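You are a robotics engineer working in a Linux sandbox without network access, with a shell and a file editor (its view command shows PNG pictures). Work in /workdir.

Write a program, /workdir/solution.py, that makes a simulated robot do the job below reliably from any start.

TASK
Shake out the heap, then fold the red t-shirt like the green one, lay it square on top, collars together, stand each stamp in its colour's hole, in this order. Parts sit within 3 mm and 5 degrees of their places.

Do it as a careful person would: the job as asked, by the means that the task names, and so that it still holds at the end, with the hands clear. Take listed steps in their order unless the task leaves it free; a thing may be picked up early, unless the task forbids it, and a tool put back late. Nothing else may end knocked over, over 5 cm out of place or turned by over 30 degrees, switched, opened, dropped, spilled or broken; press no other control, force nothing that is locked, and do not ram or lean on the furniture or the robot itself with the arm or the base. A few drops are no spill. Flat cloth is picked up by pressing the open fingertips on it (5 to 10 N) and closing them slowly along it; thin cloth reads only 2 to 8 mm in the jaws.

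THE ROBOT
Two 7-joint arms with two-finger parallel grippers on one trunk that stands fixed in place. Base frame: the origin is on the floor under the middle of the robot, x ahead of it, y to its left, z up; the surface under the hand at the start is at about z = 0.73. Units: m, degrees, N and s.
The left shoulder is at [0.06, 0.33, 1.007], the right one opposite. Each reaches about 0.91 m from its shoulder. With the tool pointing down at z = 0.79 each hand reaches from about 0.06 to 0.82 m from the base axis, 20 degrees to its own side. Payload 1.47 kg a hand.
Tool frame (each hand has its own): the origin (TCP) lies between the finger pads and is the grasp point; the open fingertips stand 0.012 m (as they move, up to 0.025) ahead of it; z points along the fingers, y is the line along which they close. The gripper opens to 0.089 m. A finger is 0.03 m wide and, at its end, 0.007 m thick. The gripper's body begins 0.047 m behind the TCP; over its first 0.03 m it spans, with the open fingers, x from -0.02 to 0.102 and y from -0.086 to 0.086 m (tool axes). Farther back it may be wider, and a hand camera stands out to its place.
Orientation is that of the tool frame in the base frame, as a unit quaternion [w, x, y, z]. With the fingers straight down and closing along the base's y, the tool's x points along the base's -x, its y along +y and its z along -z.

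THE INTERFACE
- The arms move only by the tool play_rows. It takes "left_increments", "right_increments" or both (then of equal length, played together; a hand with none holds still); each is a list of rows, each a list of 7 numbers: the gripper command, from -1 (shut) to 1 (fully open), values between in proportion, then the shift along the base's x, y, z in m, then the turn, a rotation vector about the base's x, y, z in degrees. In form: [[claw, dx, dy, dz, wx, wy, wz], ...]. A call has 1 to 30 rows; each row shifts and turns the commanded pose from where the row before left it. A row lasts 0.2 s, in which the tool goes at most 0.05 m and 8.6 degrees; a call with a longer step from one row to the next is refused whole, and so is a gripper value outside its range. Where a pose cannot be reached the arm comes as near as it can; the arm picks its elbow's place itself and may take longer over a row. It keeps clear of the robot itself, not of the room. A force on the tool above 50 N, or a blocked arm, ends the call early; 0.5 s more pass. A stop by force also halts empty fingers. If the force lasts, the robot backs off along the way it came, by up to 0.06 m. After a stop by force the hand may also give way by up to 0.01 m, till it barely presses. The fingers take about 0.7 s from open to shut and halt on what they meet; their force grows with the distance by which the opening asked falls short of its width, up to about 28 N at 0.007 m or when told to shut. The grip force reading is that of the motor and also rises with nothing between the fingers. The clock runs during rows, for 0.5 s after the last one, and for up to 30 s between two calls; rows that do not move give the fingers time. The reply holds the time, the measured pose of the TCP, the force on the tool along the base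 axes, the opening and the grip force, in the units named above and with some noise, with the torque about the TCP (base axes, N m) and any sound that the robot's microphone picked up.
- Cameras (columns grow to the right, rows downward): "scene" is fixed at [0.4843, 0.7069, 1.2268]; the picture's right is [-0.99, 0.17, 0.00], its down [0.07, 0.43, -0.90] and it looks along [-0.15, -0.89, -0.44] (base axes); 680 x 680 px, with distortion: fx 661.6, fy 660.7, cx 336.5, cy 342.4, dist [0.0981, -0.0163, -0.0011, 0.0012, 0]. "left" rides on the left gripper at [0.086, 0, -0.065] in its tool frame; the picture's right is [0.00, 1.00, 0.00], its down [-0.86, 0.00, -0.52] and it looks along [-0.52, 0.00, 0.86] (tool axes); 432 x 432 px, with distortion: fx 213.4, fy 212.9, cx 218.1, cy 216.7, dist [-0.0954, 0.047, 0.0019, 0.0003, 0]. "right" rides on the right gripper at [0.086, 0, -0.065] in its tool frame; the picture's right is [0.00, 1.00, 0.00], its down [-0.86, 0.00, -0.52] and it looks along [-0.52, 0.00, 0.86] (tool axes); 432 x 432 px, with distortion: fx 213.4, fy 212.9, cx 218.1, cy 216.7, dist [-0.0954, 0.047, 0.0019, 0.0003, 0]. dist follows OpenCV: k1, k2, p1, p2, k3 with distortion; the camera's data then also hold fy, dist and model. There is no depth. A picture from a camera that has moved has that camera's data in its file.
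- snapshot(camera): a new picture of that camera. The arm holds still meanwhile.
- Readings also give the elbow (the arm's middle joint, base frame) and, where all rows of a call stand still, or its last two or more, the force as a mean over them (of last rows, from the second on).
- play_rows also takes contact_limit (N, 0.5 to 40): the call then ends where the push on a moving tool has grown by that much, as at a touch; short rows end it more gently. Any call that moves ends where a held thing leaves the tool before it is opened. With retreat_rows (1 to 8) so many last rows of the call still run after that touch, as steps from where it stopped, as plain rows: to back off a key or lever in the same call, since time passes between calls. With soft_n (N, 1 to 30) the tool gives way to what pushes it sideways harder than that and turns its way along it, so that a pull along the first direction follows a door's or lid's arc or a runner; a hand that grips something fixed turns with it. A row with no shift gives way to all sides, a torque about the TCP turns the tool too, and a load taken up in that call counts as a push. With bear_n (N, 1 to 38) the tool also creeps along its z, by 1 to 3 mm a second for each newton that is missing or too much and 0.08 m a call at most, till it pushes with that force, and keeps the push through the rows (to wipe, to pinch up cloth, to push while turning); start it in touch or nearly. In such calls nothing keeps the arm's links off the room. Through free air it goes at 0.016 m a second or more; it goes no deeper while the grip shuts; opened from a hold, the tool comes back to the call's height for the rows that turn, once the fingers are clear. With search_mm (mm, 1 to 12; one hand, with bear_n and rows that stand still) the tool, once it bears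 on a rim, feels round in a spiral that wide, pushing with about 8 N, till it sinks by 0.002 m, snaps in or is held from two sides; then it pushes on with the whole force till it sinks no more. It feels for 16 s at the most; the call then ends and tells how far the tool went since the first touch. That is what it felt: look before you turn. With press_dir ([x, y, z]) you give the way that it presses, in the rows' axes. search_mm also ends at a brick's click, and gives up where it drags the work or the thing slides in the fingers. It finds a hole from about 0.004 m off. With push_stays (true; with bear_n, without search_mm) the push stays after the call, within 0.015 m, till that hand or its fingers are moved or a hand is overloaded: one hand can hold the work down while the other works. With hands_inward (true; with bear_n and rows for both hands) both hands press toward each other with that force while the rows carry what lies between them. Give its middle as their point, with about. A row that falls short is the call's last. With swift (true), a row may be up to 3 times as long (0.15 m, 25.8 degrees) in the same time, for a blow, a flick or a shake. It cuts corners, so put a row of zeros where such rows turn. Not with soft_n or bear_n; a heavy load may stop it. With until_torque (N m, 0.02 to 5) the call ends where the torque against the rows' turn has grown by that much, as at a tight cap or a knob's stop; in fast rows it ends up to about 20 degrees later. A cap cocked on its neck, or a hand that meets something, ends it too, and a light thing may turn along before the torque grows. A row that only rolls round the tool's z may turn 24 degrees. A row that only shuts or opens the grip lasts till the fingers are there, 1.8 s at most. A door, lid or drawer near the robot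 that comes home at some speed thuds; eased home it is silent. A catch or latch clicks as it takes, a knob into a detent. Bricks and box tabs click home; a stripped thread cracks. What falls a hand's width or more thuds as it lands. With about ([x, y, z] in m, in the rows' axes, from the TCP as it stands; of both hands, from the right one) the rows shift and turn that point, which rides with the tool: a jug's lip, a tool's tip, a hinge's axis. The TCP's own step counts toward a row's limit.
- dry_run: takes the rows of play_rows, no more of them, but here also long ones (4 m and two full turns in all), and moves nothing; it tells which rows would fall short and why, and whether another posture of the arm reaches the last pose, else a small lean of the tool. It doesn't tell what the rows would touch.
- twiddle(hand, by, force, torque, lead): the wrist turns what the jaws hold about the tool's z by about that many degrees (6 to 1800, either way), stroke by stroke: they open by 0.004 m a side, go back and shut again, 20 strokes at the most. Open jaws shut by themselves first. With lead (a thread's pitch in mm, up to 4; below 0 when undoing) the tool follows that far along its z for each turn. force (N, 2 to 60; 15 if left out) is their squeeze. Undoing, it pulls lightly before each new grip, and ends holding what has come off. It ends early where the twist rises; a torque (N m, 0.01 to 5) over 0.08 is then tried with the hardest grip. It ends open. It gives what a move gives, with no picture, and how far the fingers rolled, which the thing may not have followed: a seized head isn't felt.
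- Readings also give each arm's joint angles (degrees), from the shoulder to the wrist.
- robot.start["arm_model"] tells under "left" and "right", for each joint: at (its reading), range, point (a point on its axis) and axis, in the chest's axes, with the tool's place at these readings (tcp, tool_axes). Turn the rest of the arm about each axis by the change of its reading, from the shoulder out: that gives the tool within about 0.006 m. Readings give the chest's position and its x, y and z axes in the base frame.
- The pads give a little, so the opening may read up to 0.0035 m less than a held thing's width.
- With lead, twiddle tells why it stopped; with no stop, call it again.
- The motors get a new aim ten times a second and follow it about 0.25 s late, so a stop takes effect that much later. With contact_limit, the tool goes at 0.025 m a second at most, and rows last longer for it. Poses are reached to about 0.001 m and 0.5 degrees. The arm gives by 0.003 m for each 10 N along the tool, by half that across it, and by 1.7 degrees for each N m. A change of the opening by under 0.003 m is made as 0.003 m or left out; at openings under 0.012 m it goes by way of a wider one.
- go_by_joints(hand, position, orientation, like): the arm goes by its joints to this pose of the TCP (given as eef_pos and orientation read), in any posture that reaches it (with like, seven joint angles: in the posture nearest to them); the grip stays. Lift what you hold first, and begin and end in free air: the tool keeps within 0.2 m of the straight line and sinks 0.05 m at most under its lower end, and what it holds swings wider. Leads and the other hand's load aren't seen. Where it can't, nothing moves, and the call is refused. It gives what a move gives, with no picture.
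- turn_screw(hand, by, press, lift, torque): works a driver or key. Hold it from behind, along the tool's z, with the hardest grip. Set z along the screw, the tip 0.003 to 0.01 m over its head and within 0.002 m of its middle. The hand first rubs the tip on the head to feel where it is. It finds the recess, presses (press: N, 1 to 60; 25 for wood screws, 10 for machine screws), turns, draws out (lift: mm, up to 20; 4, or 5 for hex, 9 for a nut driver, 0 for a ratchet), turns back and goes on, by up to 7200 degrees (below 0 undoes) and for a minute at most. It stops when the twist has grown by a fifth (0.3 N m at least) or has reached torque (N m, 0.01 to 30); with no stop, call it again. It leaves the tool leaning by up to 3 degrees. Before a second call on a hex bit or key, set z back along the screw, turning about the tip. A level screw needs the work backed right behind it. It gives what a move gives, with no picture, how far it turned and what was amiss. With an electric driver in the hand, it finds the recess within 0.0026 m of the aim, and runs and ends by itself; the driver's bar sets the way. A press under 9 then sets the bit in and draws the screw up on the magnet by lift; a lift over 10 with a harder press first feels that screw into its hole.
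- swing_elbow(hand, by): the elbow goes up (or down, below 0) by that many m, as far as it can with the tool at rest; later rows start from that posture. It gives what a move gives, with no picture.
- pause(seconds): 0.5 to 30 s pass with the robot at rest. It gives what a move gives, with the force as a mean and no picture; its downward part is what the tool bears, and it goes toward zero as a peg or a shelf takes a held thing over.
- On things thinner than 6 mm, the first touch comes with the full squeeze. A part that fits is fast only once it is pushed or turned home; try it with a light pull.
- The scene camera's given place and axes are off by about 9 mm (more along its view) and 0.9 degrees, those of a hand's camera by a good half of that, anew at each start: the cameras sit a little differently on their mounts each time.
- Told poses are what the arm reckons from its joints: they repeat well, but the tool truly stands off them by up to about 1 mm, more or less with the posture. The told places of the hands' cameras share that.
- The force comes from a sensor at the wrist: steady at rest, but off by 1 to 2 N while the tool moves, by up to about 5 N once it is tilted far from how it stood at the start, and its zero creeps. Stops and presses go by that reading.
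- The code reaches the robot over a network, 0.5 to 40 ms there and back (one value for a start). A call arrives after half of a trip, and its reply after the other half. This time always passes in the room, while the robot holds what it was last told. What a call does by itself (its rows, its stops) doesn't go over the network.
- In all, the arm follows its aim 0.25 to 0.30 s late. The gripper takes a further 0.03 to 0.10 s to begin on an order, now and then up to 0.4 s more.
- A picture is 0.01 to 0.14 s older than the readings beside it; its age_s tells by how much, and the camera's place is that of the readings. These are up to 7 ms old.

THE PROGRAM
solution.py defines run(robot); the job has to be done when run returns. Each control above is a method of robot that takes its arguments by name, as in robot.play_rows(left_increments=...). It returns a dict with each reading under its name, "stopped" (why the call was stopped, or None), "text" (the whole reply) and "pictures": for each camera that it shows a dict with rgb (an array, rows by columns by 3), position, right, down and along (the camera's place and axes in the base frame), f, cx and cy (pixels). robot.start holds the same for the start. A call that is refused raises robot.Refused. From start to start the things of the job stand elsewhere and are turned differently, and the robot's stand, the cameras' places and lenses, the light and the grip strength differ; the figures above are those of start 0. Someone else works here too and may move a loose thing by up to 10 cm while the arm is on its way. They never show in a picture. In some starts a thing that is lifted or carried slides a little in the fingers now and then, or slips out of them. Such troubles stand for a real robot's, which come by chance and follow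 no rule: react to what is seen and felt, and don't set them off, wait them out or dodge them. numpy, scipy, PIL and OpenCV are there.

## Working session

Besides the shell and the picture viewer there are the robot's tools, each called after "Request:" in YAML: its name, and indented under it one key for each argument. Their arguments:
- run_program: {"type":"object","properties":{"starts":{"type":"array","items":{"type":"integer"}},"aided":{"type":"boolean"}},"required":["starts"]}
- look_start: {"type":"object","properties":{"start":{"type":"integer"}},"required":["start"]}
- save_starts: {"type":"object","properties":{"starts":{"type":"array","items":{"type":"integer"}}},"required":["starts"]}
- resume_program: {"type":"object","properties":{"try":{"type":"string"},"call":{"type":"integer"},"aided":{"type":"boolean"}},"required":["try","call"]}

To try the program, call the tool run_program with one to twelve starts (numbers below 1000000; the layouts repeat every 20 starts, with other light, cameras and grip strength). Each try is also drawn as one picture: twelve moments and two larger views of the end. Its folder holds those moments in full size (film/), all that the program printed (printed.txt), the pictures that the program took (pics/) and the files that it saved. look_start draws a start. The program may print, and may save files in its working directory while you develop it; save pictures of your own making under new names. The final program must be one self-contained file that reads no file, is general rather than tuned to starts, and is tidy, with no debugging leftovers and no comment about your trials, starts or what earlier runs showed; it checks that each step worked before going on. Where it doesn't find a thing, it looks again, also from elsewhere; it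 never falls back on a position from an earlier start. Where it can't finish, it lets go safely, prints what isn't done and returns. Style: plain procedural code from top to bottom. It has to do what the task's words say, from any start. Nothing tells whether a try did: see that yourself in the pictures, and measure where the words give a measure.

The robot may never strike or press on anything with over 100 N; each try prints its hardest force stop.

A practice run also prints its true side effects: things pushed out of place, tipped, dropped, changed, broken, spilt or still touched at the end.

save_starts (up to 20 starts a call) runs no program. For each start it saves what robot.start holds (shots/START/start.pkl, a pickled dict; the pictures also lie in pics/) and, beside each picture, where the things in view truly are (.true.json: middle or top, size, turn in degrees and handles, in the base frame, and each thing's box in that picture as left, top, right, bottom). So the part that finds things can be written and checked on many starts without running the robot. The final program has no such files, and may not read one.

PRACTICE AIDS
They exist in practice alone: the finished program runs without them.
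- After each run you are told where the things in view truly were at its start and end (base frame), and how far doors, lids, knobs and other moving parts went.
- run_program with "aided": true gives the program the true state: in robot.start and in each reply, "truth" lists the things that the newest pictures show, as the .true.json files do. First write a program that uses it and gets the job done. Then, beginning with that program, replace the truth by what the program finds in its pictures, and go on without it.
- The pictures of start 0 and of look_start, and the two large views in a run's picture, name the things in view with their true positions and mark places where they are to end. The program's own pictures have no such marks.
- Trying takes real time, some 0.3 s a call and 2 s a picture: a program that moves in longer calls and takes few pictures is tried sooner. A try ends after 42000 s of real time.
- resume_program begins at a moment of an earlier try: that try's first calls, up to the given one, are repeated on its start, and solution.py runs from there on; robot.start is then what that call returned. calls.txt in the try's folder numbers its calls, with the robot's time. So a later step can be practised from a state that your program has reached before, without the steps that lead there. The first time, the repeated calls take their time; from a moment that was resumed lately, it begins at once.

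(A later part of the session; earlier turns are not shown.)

```bash
cd /workdir; ls; ls src dev; wc -l src/*.py; cat dev/build.sh; cat src/f_stamps.py
```

```text
__pycache__
dev
pics
runs
shots
solution.py
src
start0
tmp
dev:
base.py
build.sh
cfake.py
crep.py
e1.py
e2.py
e3.py
e4.py
events.py
fake.py
film.py
film2.py
ids.py
kfake.py
kin.py
m_full.py
m_piles.py
m_stamps.py
off.py
resume.py
sheet.py
show.py
srep.py
steps.sh
vis.py
wrap.py
x1.py
x2.py
x3.py
xc.py

src:
a_head.py
b_motion.py
c_see.py
d_shirt.py
e_cloth.py
f_stamps.py
g_main.py
   57 src/a_head.py
  267 src/b_motion.py
  206 src/c_see.py
  175 src/d_shirt.py
  445 src/e_cloth.py
  231 src/f_stamps.py
   37 src/g_main.py
 1418 total
#!/bin/bash
# build.sh main.py : development build
cd /workdir; cat src/*.py dev/wrap.py "$@" > solution.py; python3 -m py_compile solution.py


# ---------------------------------------------------------------- the stamps
#
# A stamp is (place, axis): where its middle is, and the direction from its foot to its knob.

PROFILE = np.array([(0.005, 0.0105), (0.038, 0.011), (0.042, 0.009), (0.048, 0.011), (0.053, 0.011), (0.059, 0.0065)])
UP = np.array([0, 0, 1.0])
CARRY_Z = TABLE + 0.13
STANDING_Z = TABLE + 0.052
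LYING_Z = TABLE + 0.027


def match_stamp(picture, colour, place, axis):
    """How well a picture shows a stamp with this axis near a place, and just where."""
    z, step, reach = TABLE + (STAMP_HEIGHT / 2 if axis[2] else STAMP_RADIUS), 0.0005, 0.012
    circle = heading(np.arange(0, 360, 15)) @ np.linalg.svd([axis])[2][1:]
    surface = (PROFILE[:, :1, None] - STAMP_HEIGHT / 2) * axis + PROFILE[:, 1:, None] * circle
    for _ in range(2):
        rays = np.r_[place, z] + surface - picture['place']
        shadow = picture['place'][:2] + rays[..., :2] * (z - picture['place'][2]) / rays[..., 2:]
        low, high = shadow.min((0, 1)) - 0.005, shadow.max((0, 1)) + 0.005
        inside = np.zeros(grid(low, high, step).shape[:2], np.uint8)
        for part in np.round(8 * (np.concatenate([shadow[:-1], shadow[1:]], 1) - low)[..., ::-1] / step).astype(np.int32):
            cv2.fillConvexPoly(inside, cv2.convexHull(part), 1, shift=3)
        outside = cv2.dilate(inside, cv2.getStructuringElement(cv2.MORPH_ELLIPSE, (15, 15))) - inside
        view = dye(picture, grid(low - reach, high + reach, step), z, colour)
        scores = cv2.matchTemplate(np.float32(view), np.float32(inside / inside.sum() - outside / outside.sum()), cv2.TM_CCORR)
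        place = place - reach + step * np.argwhere(scores > scores.max() - 0.02).mean(0)
    return scores.max(), place, axis


def stamp_in(picture, colour, around, span):
    """The stamp of a colour that stands or lies near a place; or None."""
    places = grid(np.array(around) - span, np.array(around) + span, CELL)
    matches = []
    for patch in patches(shows(picture, places, TABLE + 0.02, colour)):
        points = places[patch]
        on_strip = np.all(np.abs(local(tray_pose(), points.mean(0)) - (-0.117, 0)) < (0.015, 0.14))
        if 0.0002 < len(points) * CELL ** 2 < 0.003 and not on_strip:
            line = np.r_[np.linalg.eigh(np.cov(points.T))[1][:, 1], 0]
            matches += [match_stamp(picture, colour, points.mean(0), axis) for axis in (UP, line, -line)]
    best = max(matches, key=lambda match: match[0] + 0.03 * match[2][2], default=(0,))
    note('match', colour, [round(float(m[0]), 2) for m in matches])
    return best[1:] if best[0] > 0.4 else None


def find_stamps(colours):
    """The stamps of these colours that are on the table."""
    found = {}
    for shift in ((0, 0), (0, 0.14), (0.08, -0.08), (-0.2, 0.3), (0.12, 0.3)):
        picture = look('right', beside_tray() + shift, TABLE, 0.42)
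        for colour in colours if picture else ():
            found[colour] = found.get(colour) or stamp_in(picture, colour, beside_tray() + shift, 0.25)
        if all(map(found.get, colours)):
            break
    for colour, stamp in found.items():
        picture = stamp and not stamp[1][2] and look('right', stamp[0], TABLE, 0.2)
        found[colour] = picture and stamp_in(picture, colour, stamp[0], 0.06) or stamp
    return {colour: stamp for colour, stamp in found.items() if stamp}


def in_its_hole(picture, colour):
    """Tells whether a hole shows its ring's colour, and about as brightly."""
    places = state['rings'][colour] + np.array([0.003, 0.006, 0.016])[:, None, None] * heading(np.arange(0, 360, 20))
    brightness = np.median(colours_at(picture, places, STRIP_Z).max(-1), 1)
    return shows(picture, places[:2], STRIP_Z, colour).mean() > 0.5 and brightness[0] > 0.7 * brightness[2]


def sight_in():
    """Takes out what is left of the right camera's offset, from a ring as seen from two opposite sides."""
    hole, row = state['rings']['yellow'], tray_pose()[2]
    ways = [filled(at(hole, CLEAR_Z, yaw, (0, 0), WIDE), at(z=CARRY_Z - 0.02), at(yaw=yaw + turn)) for yaw in (row, row + 180) for turn in (-180, 180)]
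    room, plan = best_plan({'right': ways})
    sightings = []
    if room > 0 and begin_plan(plan):
        for s in plan['right'][0][1:]:
            picture = go({'right': s}, {'rows': 2}) and snapshot('right')
            sightings.append(ring_near(picture, hole) if picture else None)
        note('sight in', room, sightings)
        if all(seen is not None for seen in sightings):
            state['mount']['right'][:3] += picture['axes'] @ np.r_[(sightings[0] - sightings[1]) / 2, 0]
    go_home('right')


def crowding(place, yaw, half_width, obstacles):
    """The cost of how near the open fingers come to other things."""
    beyond = np.abs(local((*place, yaw), obstacles)) - (half_width, 0.017)
    return 3 * max(0.012 - length(np.maximum(beyond, 0)).min(initial=1), 0)


def stamp_way(place, low, yaw, tilt, width, goal, goal_low, goal_yaw, goal_tilt):
    """High up, in sight of the stamp, over it, at it, up again, round the tray's corner, over the goal and at the goal."""
    goal_yaw = yaw + wrap(goal_yaw - yaw)
    start, end = local(tray_pose(), np.array([place, goal]))
    corner, beside = placed(tray_pose(), [(min(start[0], -0.19), min(start[1], 0.23)), (min(end[0], -0.19), end[1])])
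    high = at(place - 0.04 * (tilt > -20) * heading(yaw), CARRY_Z + 0.03, yaw, min(tilt, 0) * heading(yaw), width)
    return filled(high, at(z=STANDING_Z + 0.055), at(place, lean=tilt * heading(yaw)), at(z=low), at(z=CARRY_Z), at(corner),
                  at(beside, None, goal_yaw, goal_tilt * heading(goal_yaw)), at(goal), at(z=goal_low))


def take_stamp(colour, stamp, ways, costs):
    """Grips a stamp and carries it over the goal of the best of the ways; gives that way, or None."""
    tried = np.array([s[3] for s in state['grips'] if length(s[:2] - stamp[0]) < 0.02])
    costs = [cost + 2e-5 * abs(way[-1, 3] - way[0, 3]) + 0.01 * np.sum(np.abs(wrap(way[0, 3] - tried)) < 25) for way, cost in zip(ways, costs)]
    room, plan = best_plan({'right': ways}, {'right': costs})
    way = plan['right'][0][1:]
    state['grips'].append(way[2].copy())
    note('stamp', colour, stamp, room, way[1], way[-1], plan['right'][1].round())
    if room < 0 or not begin_plan(plan) or not go({'right': way[0]}, {'rows': 2}):
        return None
    seen = stamp_in(snapshot('right'), colour, stamp[0], 0.06)
    note('close look', seen)
    if seen is None or length(seen[0] - stamp[0]) > 0.012 or abs(seen[1] @ stamp[1]) < 0.97:
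        return None
    way[1:4, :2] += seen[0] - stamp[0]
    if go({'right': way[1]}) and go({'right': way[2], 'step': 0.02}, contact_limit=5) and go({'right': at(width=0)}):
        carry = [{'right': np.r_[s[:6], 0], 'step': 0.035} for s in way[3:-1]]
        if abs(reading('right', 'width') - 2 * STAMP_RADIUS) < 0.005 or abs(reading('right', 'width') - STAMP_HEIGHT) < 0.005:
            if go(*carry, {'rows': 2}) and holding('right'):
                return way
    if holding('right'):
        put_back(way)
    return None


def lower_stamp(z):
    """Lowers the held stamp till it touches; gives how far over the expected height the hand then is."""
    go({'right': at(z=z + 0.03)})
    go({'right': at(z=z - 0.008), 'step': 0.005}, contact_limit=3)
    return reading('right', 'eef_pos')[2] - z


def release_stamp():
    go({'right': at(width=reading('right', 'width') + 0.016), 'rows': 3}, {'rows': 2}, {'right': at(z=CARRY_Z), 'step': 0.03})


def put_back(way):
    if state['aim']['right'][2] > STANDING_Z + 0.002:
        back = way[3:-1][:1 + np.argmin(length(way[3:-1, :2] - state['aim']['right'][:2]))][::-1]
        if go({'right': at(z=CARRY_Z)}, *[{'right': np.r_[s[:6], 0], 'step': 0.035} for s in back]):
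            lower_stamp(way[2, 2])
    release_stamp()


def free_place():
    return placed(tray_pose(), (-0.27, 0.14))


def raise_stamp(colour, stamp, obstacles):
    """Brings a fallen stamp a step on: to the free table with its knob toward the arm, and there upright."""
    place, line = stamp[0], angle(stamp[1])
    free = free_place()
    inward_yaw = angle(shoulder('right')[:2] - free) + 25
    if length(place - free) < 0.06 and abs(wrap(line - inward_yaw)) < 30:
        goals = [(placed(tray_pose(), spot), line + turn) for spot in ((-0.27, 0.06), (-0.35, 0.07), (-0.23, -0.02)) for turn in range(-150, 180, 30)]
        ways = [stamp_way(place + 0.011 * heading(line), LYING_Z, line, -60, 0.04, goal, TABLE + 0.039, yaw, 30) for goal, yaw in goals]
        costs = [max(0.13 - length(obstacles - goal).min(initial=1), 0) for goal, _ in goals]
    else:
        obstacles = np.r_[obstacles, placed(tray_pose(), along(0.145 * np.array([(1, 1), (1, -1), (-1, -1), (-1, 1), (1, 1)])))]
        grips = [(place + shift * heading(line + turn), line + turn, width, tilt) for turn, width in ((0, 0.036), (180, 0.036), (90, 0.072), (-90, 0.072))
                 for shift in (0, -0.008, 0.008) for tilt in (0, -15, 15)]
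        ways = [stamp_way(spot, LYING_Z + 2e-4 * abs(tilt), yaw, tilt, width, free, LYING_Z, yaw - line + inward_yaw, tilt) for spot, yaw, width, tilt in grips]
        costs = [crowding(spot, yaw, width / 2 + 0.015, obstacles) + 0.2 * width + 0.3 * length(spot - place) + 2e-4 * abs(tilt) for spot, yaw, width, tilt in grips]
    way = take_stamp(colour, stamp, ways, costs)
    if way is not None:
        lower_stamp(way[-1, 2])
        release_stamp()
    return way is not None


def seat_stamp(colour, stamp, obstacles):
    """Stands an upright stamp in its hole; tells whether it went straight in."""
    hole, row = state['rings'][colour], tray_pose()[2]
    grips = [(yaw, tilt, end) for yaw in range(0, 360, 15) for tilt in (0, -12, 12, -24, 24) for end in (row, row + 180)]
    ways = [stamp_way(stamp[0], STANDING_Z, yaw, tilt, 0.044, hole, STANDING_Z + 0.004, end, tilt) for yaw, tilt, end in grips]
    way = take_stamp(colour, stamp, ways, [crowding(stamp[0], yaw, 0.036, obstacles) + 3e-5 * tilt ** 2 for yaw, tilt, _ in grips])
    if way is None:
        return False
    picture = snapshot('right')
    seen = ring_near(picture, hole)
    note('hole', hole, seen)
    if seen is None or shows(picture, seen + 0.016 * heading(np.arange(0, 360, 20))[None], STRIP_Z, colour).mean() < 0.5:
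        put_back(way)
        return False
    state['rings'] = {name: ring + seen - hole for name, ring in state['rings'].items()}
    go({'right': at(seen, way[-1, 2] + 0.03)}, {'rows': 2})
    note('off', reading('right', 'eef_pos')[:2] - seen)
    go({'right': at(2 * seen - reading('right', 'eef_pos')[:2])})
    over = lower_stamp(way[-1, 2])
    note('depth', over)
    straight_in = over < 0.004
    if not straight_in:
        search = {'search_mm': 6} if over > 0.016 else {}
        call('play_rows', right_increments=[[-1, 0, 0, 0, 0, 0, 0]] * 6, bear_n=8, press_dir=[0, 0, -1], **search)
        state['aim']['right'] = measured('right', state['aim']['right'])
        over = reading('right', 'eef_pos')[2] - way[-1, 2]
        note('depth', over)
    if over > 0.008:
        put_back(way)
    else:
        release_stamp()
    return straight_in


def stand_stamps():
    """Stands the stamps in their holes, from the near end of the row on; gives the colours that are still out."""
    missing, failures = COLOURS[::-1], []
    for attempt in range(24):
        picture = find_tray()
        if picture is None:
            break
        missing = [colour for colour in COLOURS[::-1] if not in_its_hole(picture, colour)]
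        stamps = find_stamps(missing) if missing else {}
        note('stamps', missing, stamps)
        if not stamps:
            break
        if attempt == 0:
            sight_in()
        rank = {colour: failures.count(colour) // 2 + (0 if axis[2] else 0.1 + length(place - free_place())) for colour, (place, axis) in stamps.items()}
        for colour in sorted(rank, key=rank.get):
            stamp = stamps.pop(colour)
            circle = STAMP_RADIUS * heading(np.arange(0, 360, 30))
            obstacles = np.reshape([place + shift * axis[:2] + circle for place, axis in stamps.values() for shift in (-0.017, 0.017)], (-1, 2))
            done = seat_stamp(colour, stamp, obstacles) if stamp[1][2] else raise_stamp(colour, stamp, obstacles)
            go_home('right')
            if not done:
                failures.append(colour)
            if not done or not stamp[1][2]:
                break
    return missing
```

```bash
cd /workdir; cat src/a_head.py src/b_motion.py src/g_main.py
```

```text
"""Shake out a t-shirt, fold it, lay it on the folded one and stand the stamps in their holes.

A hand's state is (x, y, z, yaw, lean x, lean y, opening): the hand's camera looks toward
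`yaw`, the fingers close across that direction and point `lean` degrees off straight down.
"""
import time
from itertools import zip_longest

import cv2
import numpy as np
from scipy.ndimage import map_coordinates
from scipy.optimize import least_squares, linear_sum_assignment
from scipy.spatial.distance import cdist
from scipy.spatial.transform import Rotation

HANDS = ('left', 'right')
DOWN = np.diag([-1.0, 1.0, -1.0])
TABLE = 0.73
WIDE = 0.0888
HOME = {'left': (0.44, 0.40, 1.10), 'right': (0.52, -0.27, 1.12)}
CAMERA = np.array([0.086, 0, -0.065])

STRIP_Z = TABLE + 0.024
RING_RADIUS = 0.020
RING_PITCH = 0.0462
STAMP_RADIUS = 0.011
STAMP_HEIGHT = 0.056

# Shares of red, green and blue under white light: the six colours, the tray's card and the table.
COLOURS = ('red', 'orange', 'yellow', 'green', 'blue', 'purple')
TINTS = np.array([(0.572, 0.209, 0.219), (0.551, 0.302, 0.147), (0.475, 0.401, 0.124), (0.270, 0.417, 0.313),
                  (0.261, 0.303, 0.436), (0.333, 0.233, 0.434), (0.447, 0.345, 0.208)])
WOOD = np.array([0.383, 0.338, 0.279])

state = {}


def unit(v):
    return np.asarray(v, float) / max(np.linalg.norm(v), 1e-9)


def length(v):
    return np.linalg.norm(v, axis=-1)


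def angle(v):
    return float(np.degrees(np.arctan2(v[1], v[0])))


def heading(degrees):
    return np.stack([np.cos(np.radians(degrees)), np.sin(np.radians(degrees))], -1)


def wrap(degrees):
    return (degrees + 180) % 360 - 180


# ---------------------------------------------------------------- moving

def at(xy=None, z=None, yaw=None, lean=None, width=None):
    """A hand's state; what is left out stays as it was."""
    s = np.full(7, np.nan)
    for place, value in ((slice(0, 2), xy), (2, z), (3, yaw), (slice(4, 6), lean), (6, width)):
        if value is not None:
            s[place] = value
    return s


def filled(first, *changes):
    """The states that follow from a first one by a series of changes."""
    states = [first]
    for change in changes:
        states.append(np.where(np.isnan(change), states[-1], change))
    return np.array(states)


def frame(s):
    lean = Rotation.from_rotvec(s[..., [5, 4, 4]] * [1, -1, 0], degrees=True)
    return (lean * Rotation.from_rotvec(s[..., 3:4] * [0, 0, 1], degrees=True)).as_matrix() @ DOWN


def reading(hand, name):
    return np.array(state['reply'][hand + '_' + name], float)


def tool_axes(hand):
    return Rotation.from_quat(np.roll(reading(hand, 'orientation'), -1)).as_matrix()


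def measured(hand, near):
    """The state that the hand reads, with the opening and the nearest yaw of `near`."""
    axes = tool_axes(hand)
    lean = unit(axes[:2, 2]) * np.degrees(np.arccos(np.clip(-axes[2, 2], -1, 1)))
    level = Rotation.from_rotvec([-lean[1], lean[0], 0], degrees=True).apply(axes[:, 0])
    return np.array([*reading(hand, 'eef_pos'), near[3] + wrap(angle(-level) - near[3]), *lean, near[6]])


def call(name, **arguments):
    state['reply'] = getattr(state['robot'], name)(**arguments)
    return state['reply']


def go(*legs, **options):
    """Moves along straight legs, each {hand: state}; tells whether the end was reached.

    A leg may also give its least number of `rows`, or the longest `step` of a row.
    """
    hands = [h for h in HANDS if any(h in leg for leg in legs)]
    track = {h: [state['aim'][h]] for h in hands}
    for leg in legs:
        ends = {h: filled(track[h][-1], leg.get(h, at())) for h in hands}
        step = leg.get('step', 0.048)
        need = max(max(length((b - a)[:3]) / step, length((b - a)[3:6]) / (160 * max(step, 0.048))) for a, b in ends.values())
        rows = max(leg.get('rows', 1), int(np.ceil(need)))
        for h, (a, b) in ends.items():
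            track[h] += list(np.linspace(a, b, rows + 1)[1:])
    for first in range(0, len(track[hands[0]]) - 1, 30):
        part = {h: np.array(track[h][first:first + 31]) for h in hands}
        rows = {}
        for h, s in part.items():
            turns = Rotation.from_matrix(frame(s[1:]) @ frame(s[:-1]).transpose(0, 2, 1)).as_rotvec(degrees=True)
            rows[h + '_increments'] = np.c_[np.clip(2 * s[1:, 6] / WIDE - 1, -1, 1), np.diff(s[:, :3], axis=0), turns].tolist()
        reply = call('play_rows', **rows, **options)
        short = bool(reply['stopped']) or 'out of reach' in reply['text']
        for h, s in part.items():
            nearest = s[np.argmin(length(s[:, :3] - reading(h, 'eef_pos')))]
            state['aim'][h] = measured(h, nearest) if short else s[-1]
        if short:
            return False
    return True


def shoulder(hand):
    return np.array(state['model'][hand]['point'][0]) + state['chest']


def reach_lean(hand, xy, z):
    """The least lean, away from the shoulder or toward it, at which the arm reaches a place with ease."""
    away = np.asarray(xy) - shoulder(hand)[:2]
    leans = np.arange(-30.0, 65.0)
    cos, sin = heading(leans).T
    out = length(away) - 0.076 * cos - 0.247 * sin
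    wrist = np.hypot(out, z - shoulder(hand)[2] + 0.247 * cos - 0.076 * sin)
    return unit(away) * leans[np.argmin(np.maximum(wrist - 0.61, 0) + np.maximum(0.16 - out, 0) + 1e-5 * np.abs(leans))]


# ---------------------------------------------------------------- choosing postures

TOOL_BALLS = np.array([[0, 0, -0.25], [0, 0, -0.17], [0, 0, -0.10], [0, 0.045, -0.06], [0, -0.045, -0.06], [0.088, 0, -0.078],
                       [-0.036, 0, -0.085], [0, 0, 0]])
BALL_RADII = np.array([0.08, 0.065, 0.06, 0.08, 0.06, 0.05, 0.05, 0.045, 0.045, 0.042, 0.03, 0.03, 0.03, 0.028, 0.025])
ELBOW_TO_WALL = 0.14
ARM_TO_ARM = 0.01
SWIVELS = (0, 14, -14, 28, -28, 42, -42, 58, -58)
SWING = np.array([0.06, 0.15, 0.3, 0.5, 0.7, 0.85, 0.94, 1.0])
CLEAR_Z = TABLE + 0.14


def arm_pose(hand, joints):
    """For many sets of joint angles: the TCP, the tool's axes and each joint's point and axis."""
    model = state['model'][hand]
    axes, origin = np.tile(np.eye(3), (len(joints), 1, 1)), np.tile(state['chest'], (len(joints), 1))
    points, directions = [], []
    for point, axis, change in zip(np.array(model['point']), np.array(model['axis']), (joints - model['at']).T):
        points.append(axes @ point + origin)
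        directions.append(axes @ axis)
        axes = axes @ Rotation.from_rotvec(np.outer(change, axis), degrees=True).as_matrix()
        origin = points[-1] - axes @ point
    return axes @ model['tcp'] + origin, axes @ np.array(model['tool_axes']).T, np.stack(points, 1), np.stack(directions, 1)


def step_toward(hand, joints, states):
    """One least-norm step of the joints toward the states, as the robot's own solver takes it."""
    tcp, axes, points, directions = arm_pose(hand, joints)
    jacobian = np.concatenate([np.cross(directions, tcp[:, None] - points), directions], 2)
    error = np.c_[states[:, :3] - tcp, Rotation.from_matrix(frame(states) @ axes.transpose(0, 2, 1)).as_rotvec()]
    push = np.linalg.solve(jacobian.transpose(0, 2, 1) @ jacobian + 1e-4 * np.eye(6), error[..., None])
    return joints + np.clip(np.degrees(jacobian @ push)[..., 0], -30, 30)


def postures(hand, states, swivels):
    """The joint angles that reach the states with the elbow swung aside by so many degrees."""
    signs = np.array([1, 1, 1] if hand == 'right' else [-1, 1, -1])
    bearings = np.array([angle(s[:2] - shoulder(hand)[:2]) for s in states])
    joints = np.tile([0.0, 10, 0, 105, 0, 85, 0], (len(states), 1))
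    joints[:, 0], joints[:, 6] = signs[0] * bearings, signs[0] * wrap(bearings + 180 - states[:, 3])
    for _ in range(6):
        joints = step_toward(hand, joints * [1, 1, 0, 1, 1, 1, 1], states)
    line = arm_pose(hand, joints)[2][:, 5] - shoulder(hand)
    swing = Rotation.from_rotvec(line * (swivels / length(line))[:, None], degrees=True)
    upper = (swing * Rotation.from_euler('ZYZ', signs * joints[:, :3], degrees=True)).as_euler('ZYZ', degrees=True)
    upper = signs * wrap(np.where(np.abs(wrap(upper[:, :1] - bearings[:, None])) > 90, upper * (1, -1, 1) + (180, 0, 180), upper))
    for rounds in range(9):
        joints = step_toward(hand, np.c_[upper, joints[:, 3:]] if rounds < 5 else joints, states)
    return wrap(joints)


def arm_balls(hand, joints):
    """Balls that cover the arm, and the room (m) left to the wall, the table, the robot's own parts and the arm's limits."""
    tcp, axes, points, directions = arm_pose(hand, joints)
    top, elbow, wrist = points[:, 1], points[:, 3], points[:, 5]
    links = np.stack([(top + elbow) / 2, elbow, elbow - 0.06 * directions[:, 3], (2 * elbow + wrist) / 3, (elbow + 2 * wrist) / 3,
                      wrist - 0.045 * directions[:, 5], wrist + 0.045 * directions[:, 5]], 1)
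    balls = np.concatenate([links, tcp[:, None] + TOOL_BALLS @ axes.transpose(0, 2, 1)], 1)
    low, high = np.array(state['model'][hand]['range']).T
    return balls, np.min([(balls[..., 1] - BALL_RADII).min(1) - state['wall'],
                          (balls[..., 2] - BALL_RADII)[:, :-1].min(1) - TABLE,
                          (length(balls[..., :2]) - BALL_RADII).min(1),
                          (length(balls[:, 9:, :2] - shoulder(hand)[:2]) - BALL_RADII[9:]).min(1) - 0.06,
                          0.003 * (np.minimum(joints - low, high - joints).min(1) - 5),
                          0.643 - length(wrist - top)], 0)


def rehearse_swing(hand, start, end):
    """The balls along the joints' straight ways between postures, and the least room on each way."""
    start, end = np.broadcast_arrays(start, end)
    balls, room = arm_balls(hand, (start + (end - start) * SWING[:, None, None]).reshape(-1, 7))
    balls, room = balls.reshape(len(SWING), len(start), -1, 3), room.reshape(len(SWING), -1)
    first, tips = arm_pose(hand, start)[0], balls[:, :, -1]
    astray = length(tips - first - (tips[-1] - first) * SWING[:, None, None])
    height = (balls[..., 2] - BALL_RADII).min(2) - TABLE - STAMP_HEIGHT
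    sinking = np.minimum(first[:, 2], tips[-1, :, 2]) - tips[..., 2]
    return list(balls), np.min([room + 0.01 * (1 - SWING[:, None]), 0.2 - astray, height, 0.045 - sinking], (0, 1))


def home(hand):
    """The state and the posture in which a hand waits."""
    s = at(HOME[hand][:2], HOME[hand][2], 180, (0, 0), WIDE)
    return s, postures(hand, s[None], np.zeros(1))[0]


def clear_of_work(hand, s):
    """The state near `s` from which a hand can swing home."""
    return np.r_[s[0], np.clip(s[1], HOME[hand][1] - 0.68, HOME[hand][1] + 0.68), max(s[2], CLEAR_Z), s[3:]]


def rehearse(hand, ways):
    """Tries each way with the arm's model, from several postures, with the swings to it and home again.

    Gives for each trial: the way's number, the first posture, the balls along it and the least room.
    """
    number = np.repeat(np.arange(len(ways)), len(SWIVELS))
    states = np.array([[*way, clear_of_work(hand, way[-1])] for way in ways])[number]
    first = joints = postures(hand, states[:, 0], np.tile(SWIVELS, len(ways)))
    coming, room = rehearse_swing(hand, reading(hand, 'joint angles'), first)
    track = []
    for a, b in zip(states.transpose(1, 0, 2), states.transpose(1, 0, 2)[1:]):
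        steps = int(max(length((b - a)[:, :3]).max() / 0.1, length((b - a)[:, 3:6]).max() / 24)) + 1
        for quarter in np.array_split(np.linspace(a, b, 4 * steps + 1)[1:], 4):
            for between in quarter:
                before, joints = joints, step_toward(hand, joints, between)
                singular = np.hypot(np.sin(np.radians(joints[:, 1])), np.cos(np.radians(joints[:, 2])))
                room = np.min([room, 0.005 * (20 - np.abs(joints - before).max(1)), 0.15 * (singular - 0.2)], 0)
            balls, free = arm_balls(hand, joints)
            room = np.min([room, free, 0.5 * (balls[:, 1, 1] - state['wall'] - ELBOW_TO_WALL)], 0)
            track.append(balls)
    leaving, free = rehearse_swing(hand, joints, home(hand)[1])
    # The left arm comes first and leaves last.
    if hand == 'left':
        track = coming + coming[-1:] * len(SWING) + track + track[-1:] * len(SWING) + leaving
    else:
        track = coming[:1] * len(SWING) + coming + track + leaving + leaving[-1:] * len(SWING)
    return number, first, np.stack(track, 1), np.minimum(room, free)


def best_plan(ways, costs=None):
    """Of each hand's possible ways (rows of states, all equally long) the roomiest set.

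    Gives its room and {hand: (way, first posture)}; a hand without ways keeps still.
    """
    trials = {}
    for h in HANDS:
        if h in ways:
            number, first, balls, room = rehearse(h, ways[h])
            worth = np.minimum(room, 0.04) + 0.05 * room - 2e-5 * np.abs(first - reading(h, 'joint angles'))[:, :3].max(1)
            worth -= (np.asarray(costs[h])[number] if costs else 0) + (room < 0)
            ranks = np.argsort(np.argsort(-worth.reshape(-1, len(SWIVELS)), 1), 1).ravel()
            keep = np.argsort(0.01 * ranks - worth)[:70 if len(ways) == 2 else 300]
            trials[h] = number[keep], first[keep], balls[keep], room[keep], worth[keep]
        else:
            trials[h] = None, None, arm_balls(h, reading(h, 'joint angles')[None])[0][None], np.ones(1), np.zeros(1)
    left, right = trials['left'], trials['right']
    gaps = np.inf
    for a, b in zip_longest(left[2].swapaxes(0, 1), right[2].swapaxes(0, 1), fillvalue=min(left[2], right[2], key=np.size)[:, 0]):
        gaps = np.minimum(gaps, cdist(a.reshape(-1, 3), b.reshape(-1, 3)))
    gaps = gaps.reshape(len(left[2]), len(BALL_RADII), len(right[2]), -1) - BALL_RADII - BALL_RADII[:, None, None]
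    apart = gaps.min((1, 3)) - ARM_TO_ARM
    worth = left[4][:, None] + right[4] + np.minimum(apart, 0.04) + 0.05 * apart - (apart < 0)
    picks = dict(zip(HANDS, np.unravel_index(np.argmax(worth), worth.shape)))
    room = min(apart[picks['left'], picks['right']], *(trials[h][3][picks[h]] for h in HANDS))
    state['worth'] = worth.max()
    return room, {h: (np.array(ways[h][trials[h][0][picks[h]]]), trials[h][1][picks[h]]) for h in ways}


def swing(hand, s, joints):
    """Takes an arm by its joints to a state; tells whether it got there in the posture asked."""
    try:
        reply = call('go_by_joints', hand=hand, position=s[:3].tolist(), like=joints.tolist(),
                     orientation=np.roll(Rotation.from_matrix(frame(s)).as_quat(), 1).tolist())
    except state['robot'].Refused:
        return False
    s = np.r_[s[:6], state['aim'][hand][6]]
    state['aim'][hand] = measured(hand, s) if reply['stopped'] else s
    return not reply['stopped'] and length(reading(hand, 'elbow') - arm_pose(hand, joints[None])[2][0, 3]) < 0.03


def begin_plan(plan):
    """Sets the fingers and swings the arms to the first states of their ways."""
    openings = {h: at(width=way[0, 6]) for h, (way, _) in plan.items() if abs(way[0, 6] - state['aim'][h][6]) > 0.003}
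    if openings:
        go(openings)
    return all(swing(h, plan[h][0][0], plan[h][1]) for h in HANDS if h in plan)


def go_home(*hands):
    """Lifts the hands clear of the table and swings the arms home, the right one first."""
    clear = {h: clear_of_work(h, state['aim'][h]) for h in hands}
    if any(length(s - state['aim'][h]) > 0.005 for h, s in clear.items()):
        go({h: at(z=s[2]) for h, s in clear.items()}, clear)
    for hand in sorted(hands, reverse=True):
        for z in (TABLE + 0.22, TABLE + 0.3, HOME[hand][2]):
            if swing(hand, *home(hand)):
                break
            go({hand: at(z=z)})


# ---------------------------------------------------------------- the job

def get_ready(robot):
    """Brings both hands home, finds the tray and the wall and sets the cameras right."""
    start = robot.start
    state.update(robot=robot, reply=start, model=start['arm_model'], chest=np.array(start['chest position']),
                 mount={h: np.zeros(6) for h in HANDS}, white={}, grips=[])
    state['aim'] = {h: measured(h, at(yaw=0, width=WIDE)) for h in HANDS}
    state['wall'] = shoulder('right')[1] - 0.15
    for hand, side in zip(HANDS, (-1, 1)):
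        unwind = 40 * side * np.sign(reading(hand, 'joint angles')[6])
        go({hand: at(HOME[hand][:2], HOME[hand][2], state['aim'][hand][3] + unwind)})
    for hand in HANDS[::-1]:
        if not any(('rings' in state and tries == 0 or find_tray()) and calibrate(hand) for tries in range(3)):
            return False
    state['wall'] = find_wall()
    note('wall', state['wall'])
    return True


def run(robot):
    if not get_ready(robot):
        print('Not done: the tray with its holes was not found, so the shirt and the stamps were left as they are.')
        return
    fault = fold_shirt()
    if fault is None:
        print('Not done: the red t-shirt does not lie folded on the green one, so the stamps were left as they are.')
        return
    missing = stand_stamps()
    if fault > PASSABLE:
        print('Not done: the red t-shirt lies on the green one, but not neatly.')
    if missing:
        print('Not done: these stamps are not in their holes:', ', '.join(missing))
    if fault <= PASSABLE and not missing:
        print('Done: the red t-shirt lies folded on the green one and the stamps stand in their holes.')
```

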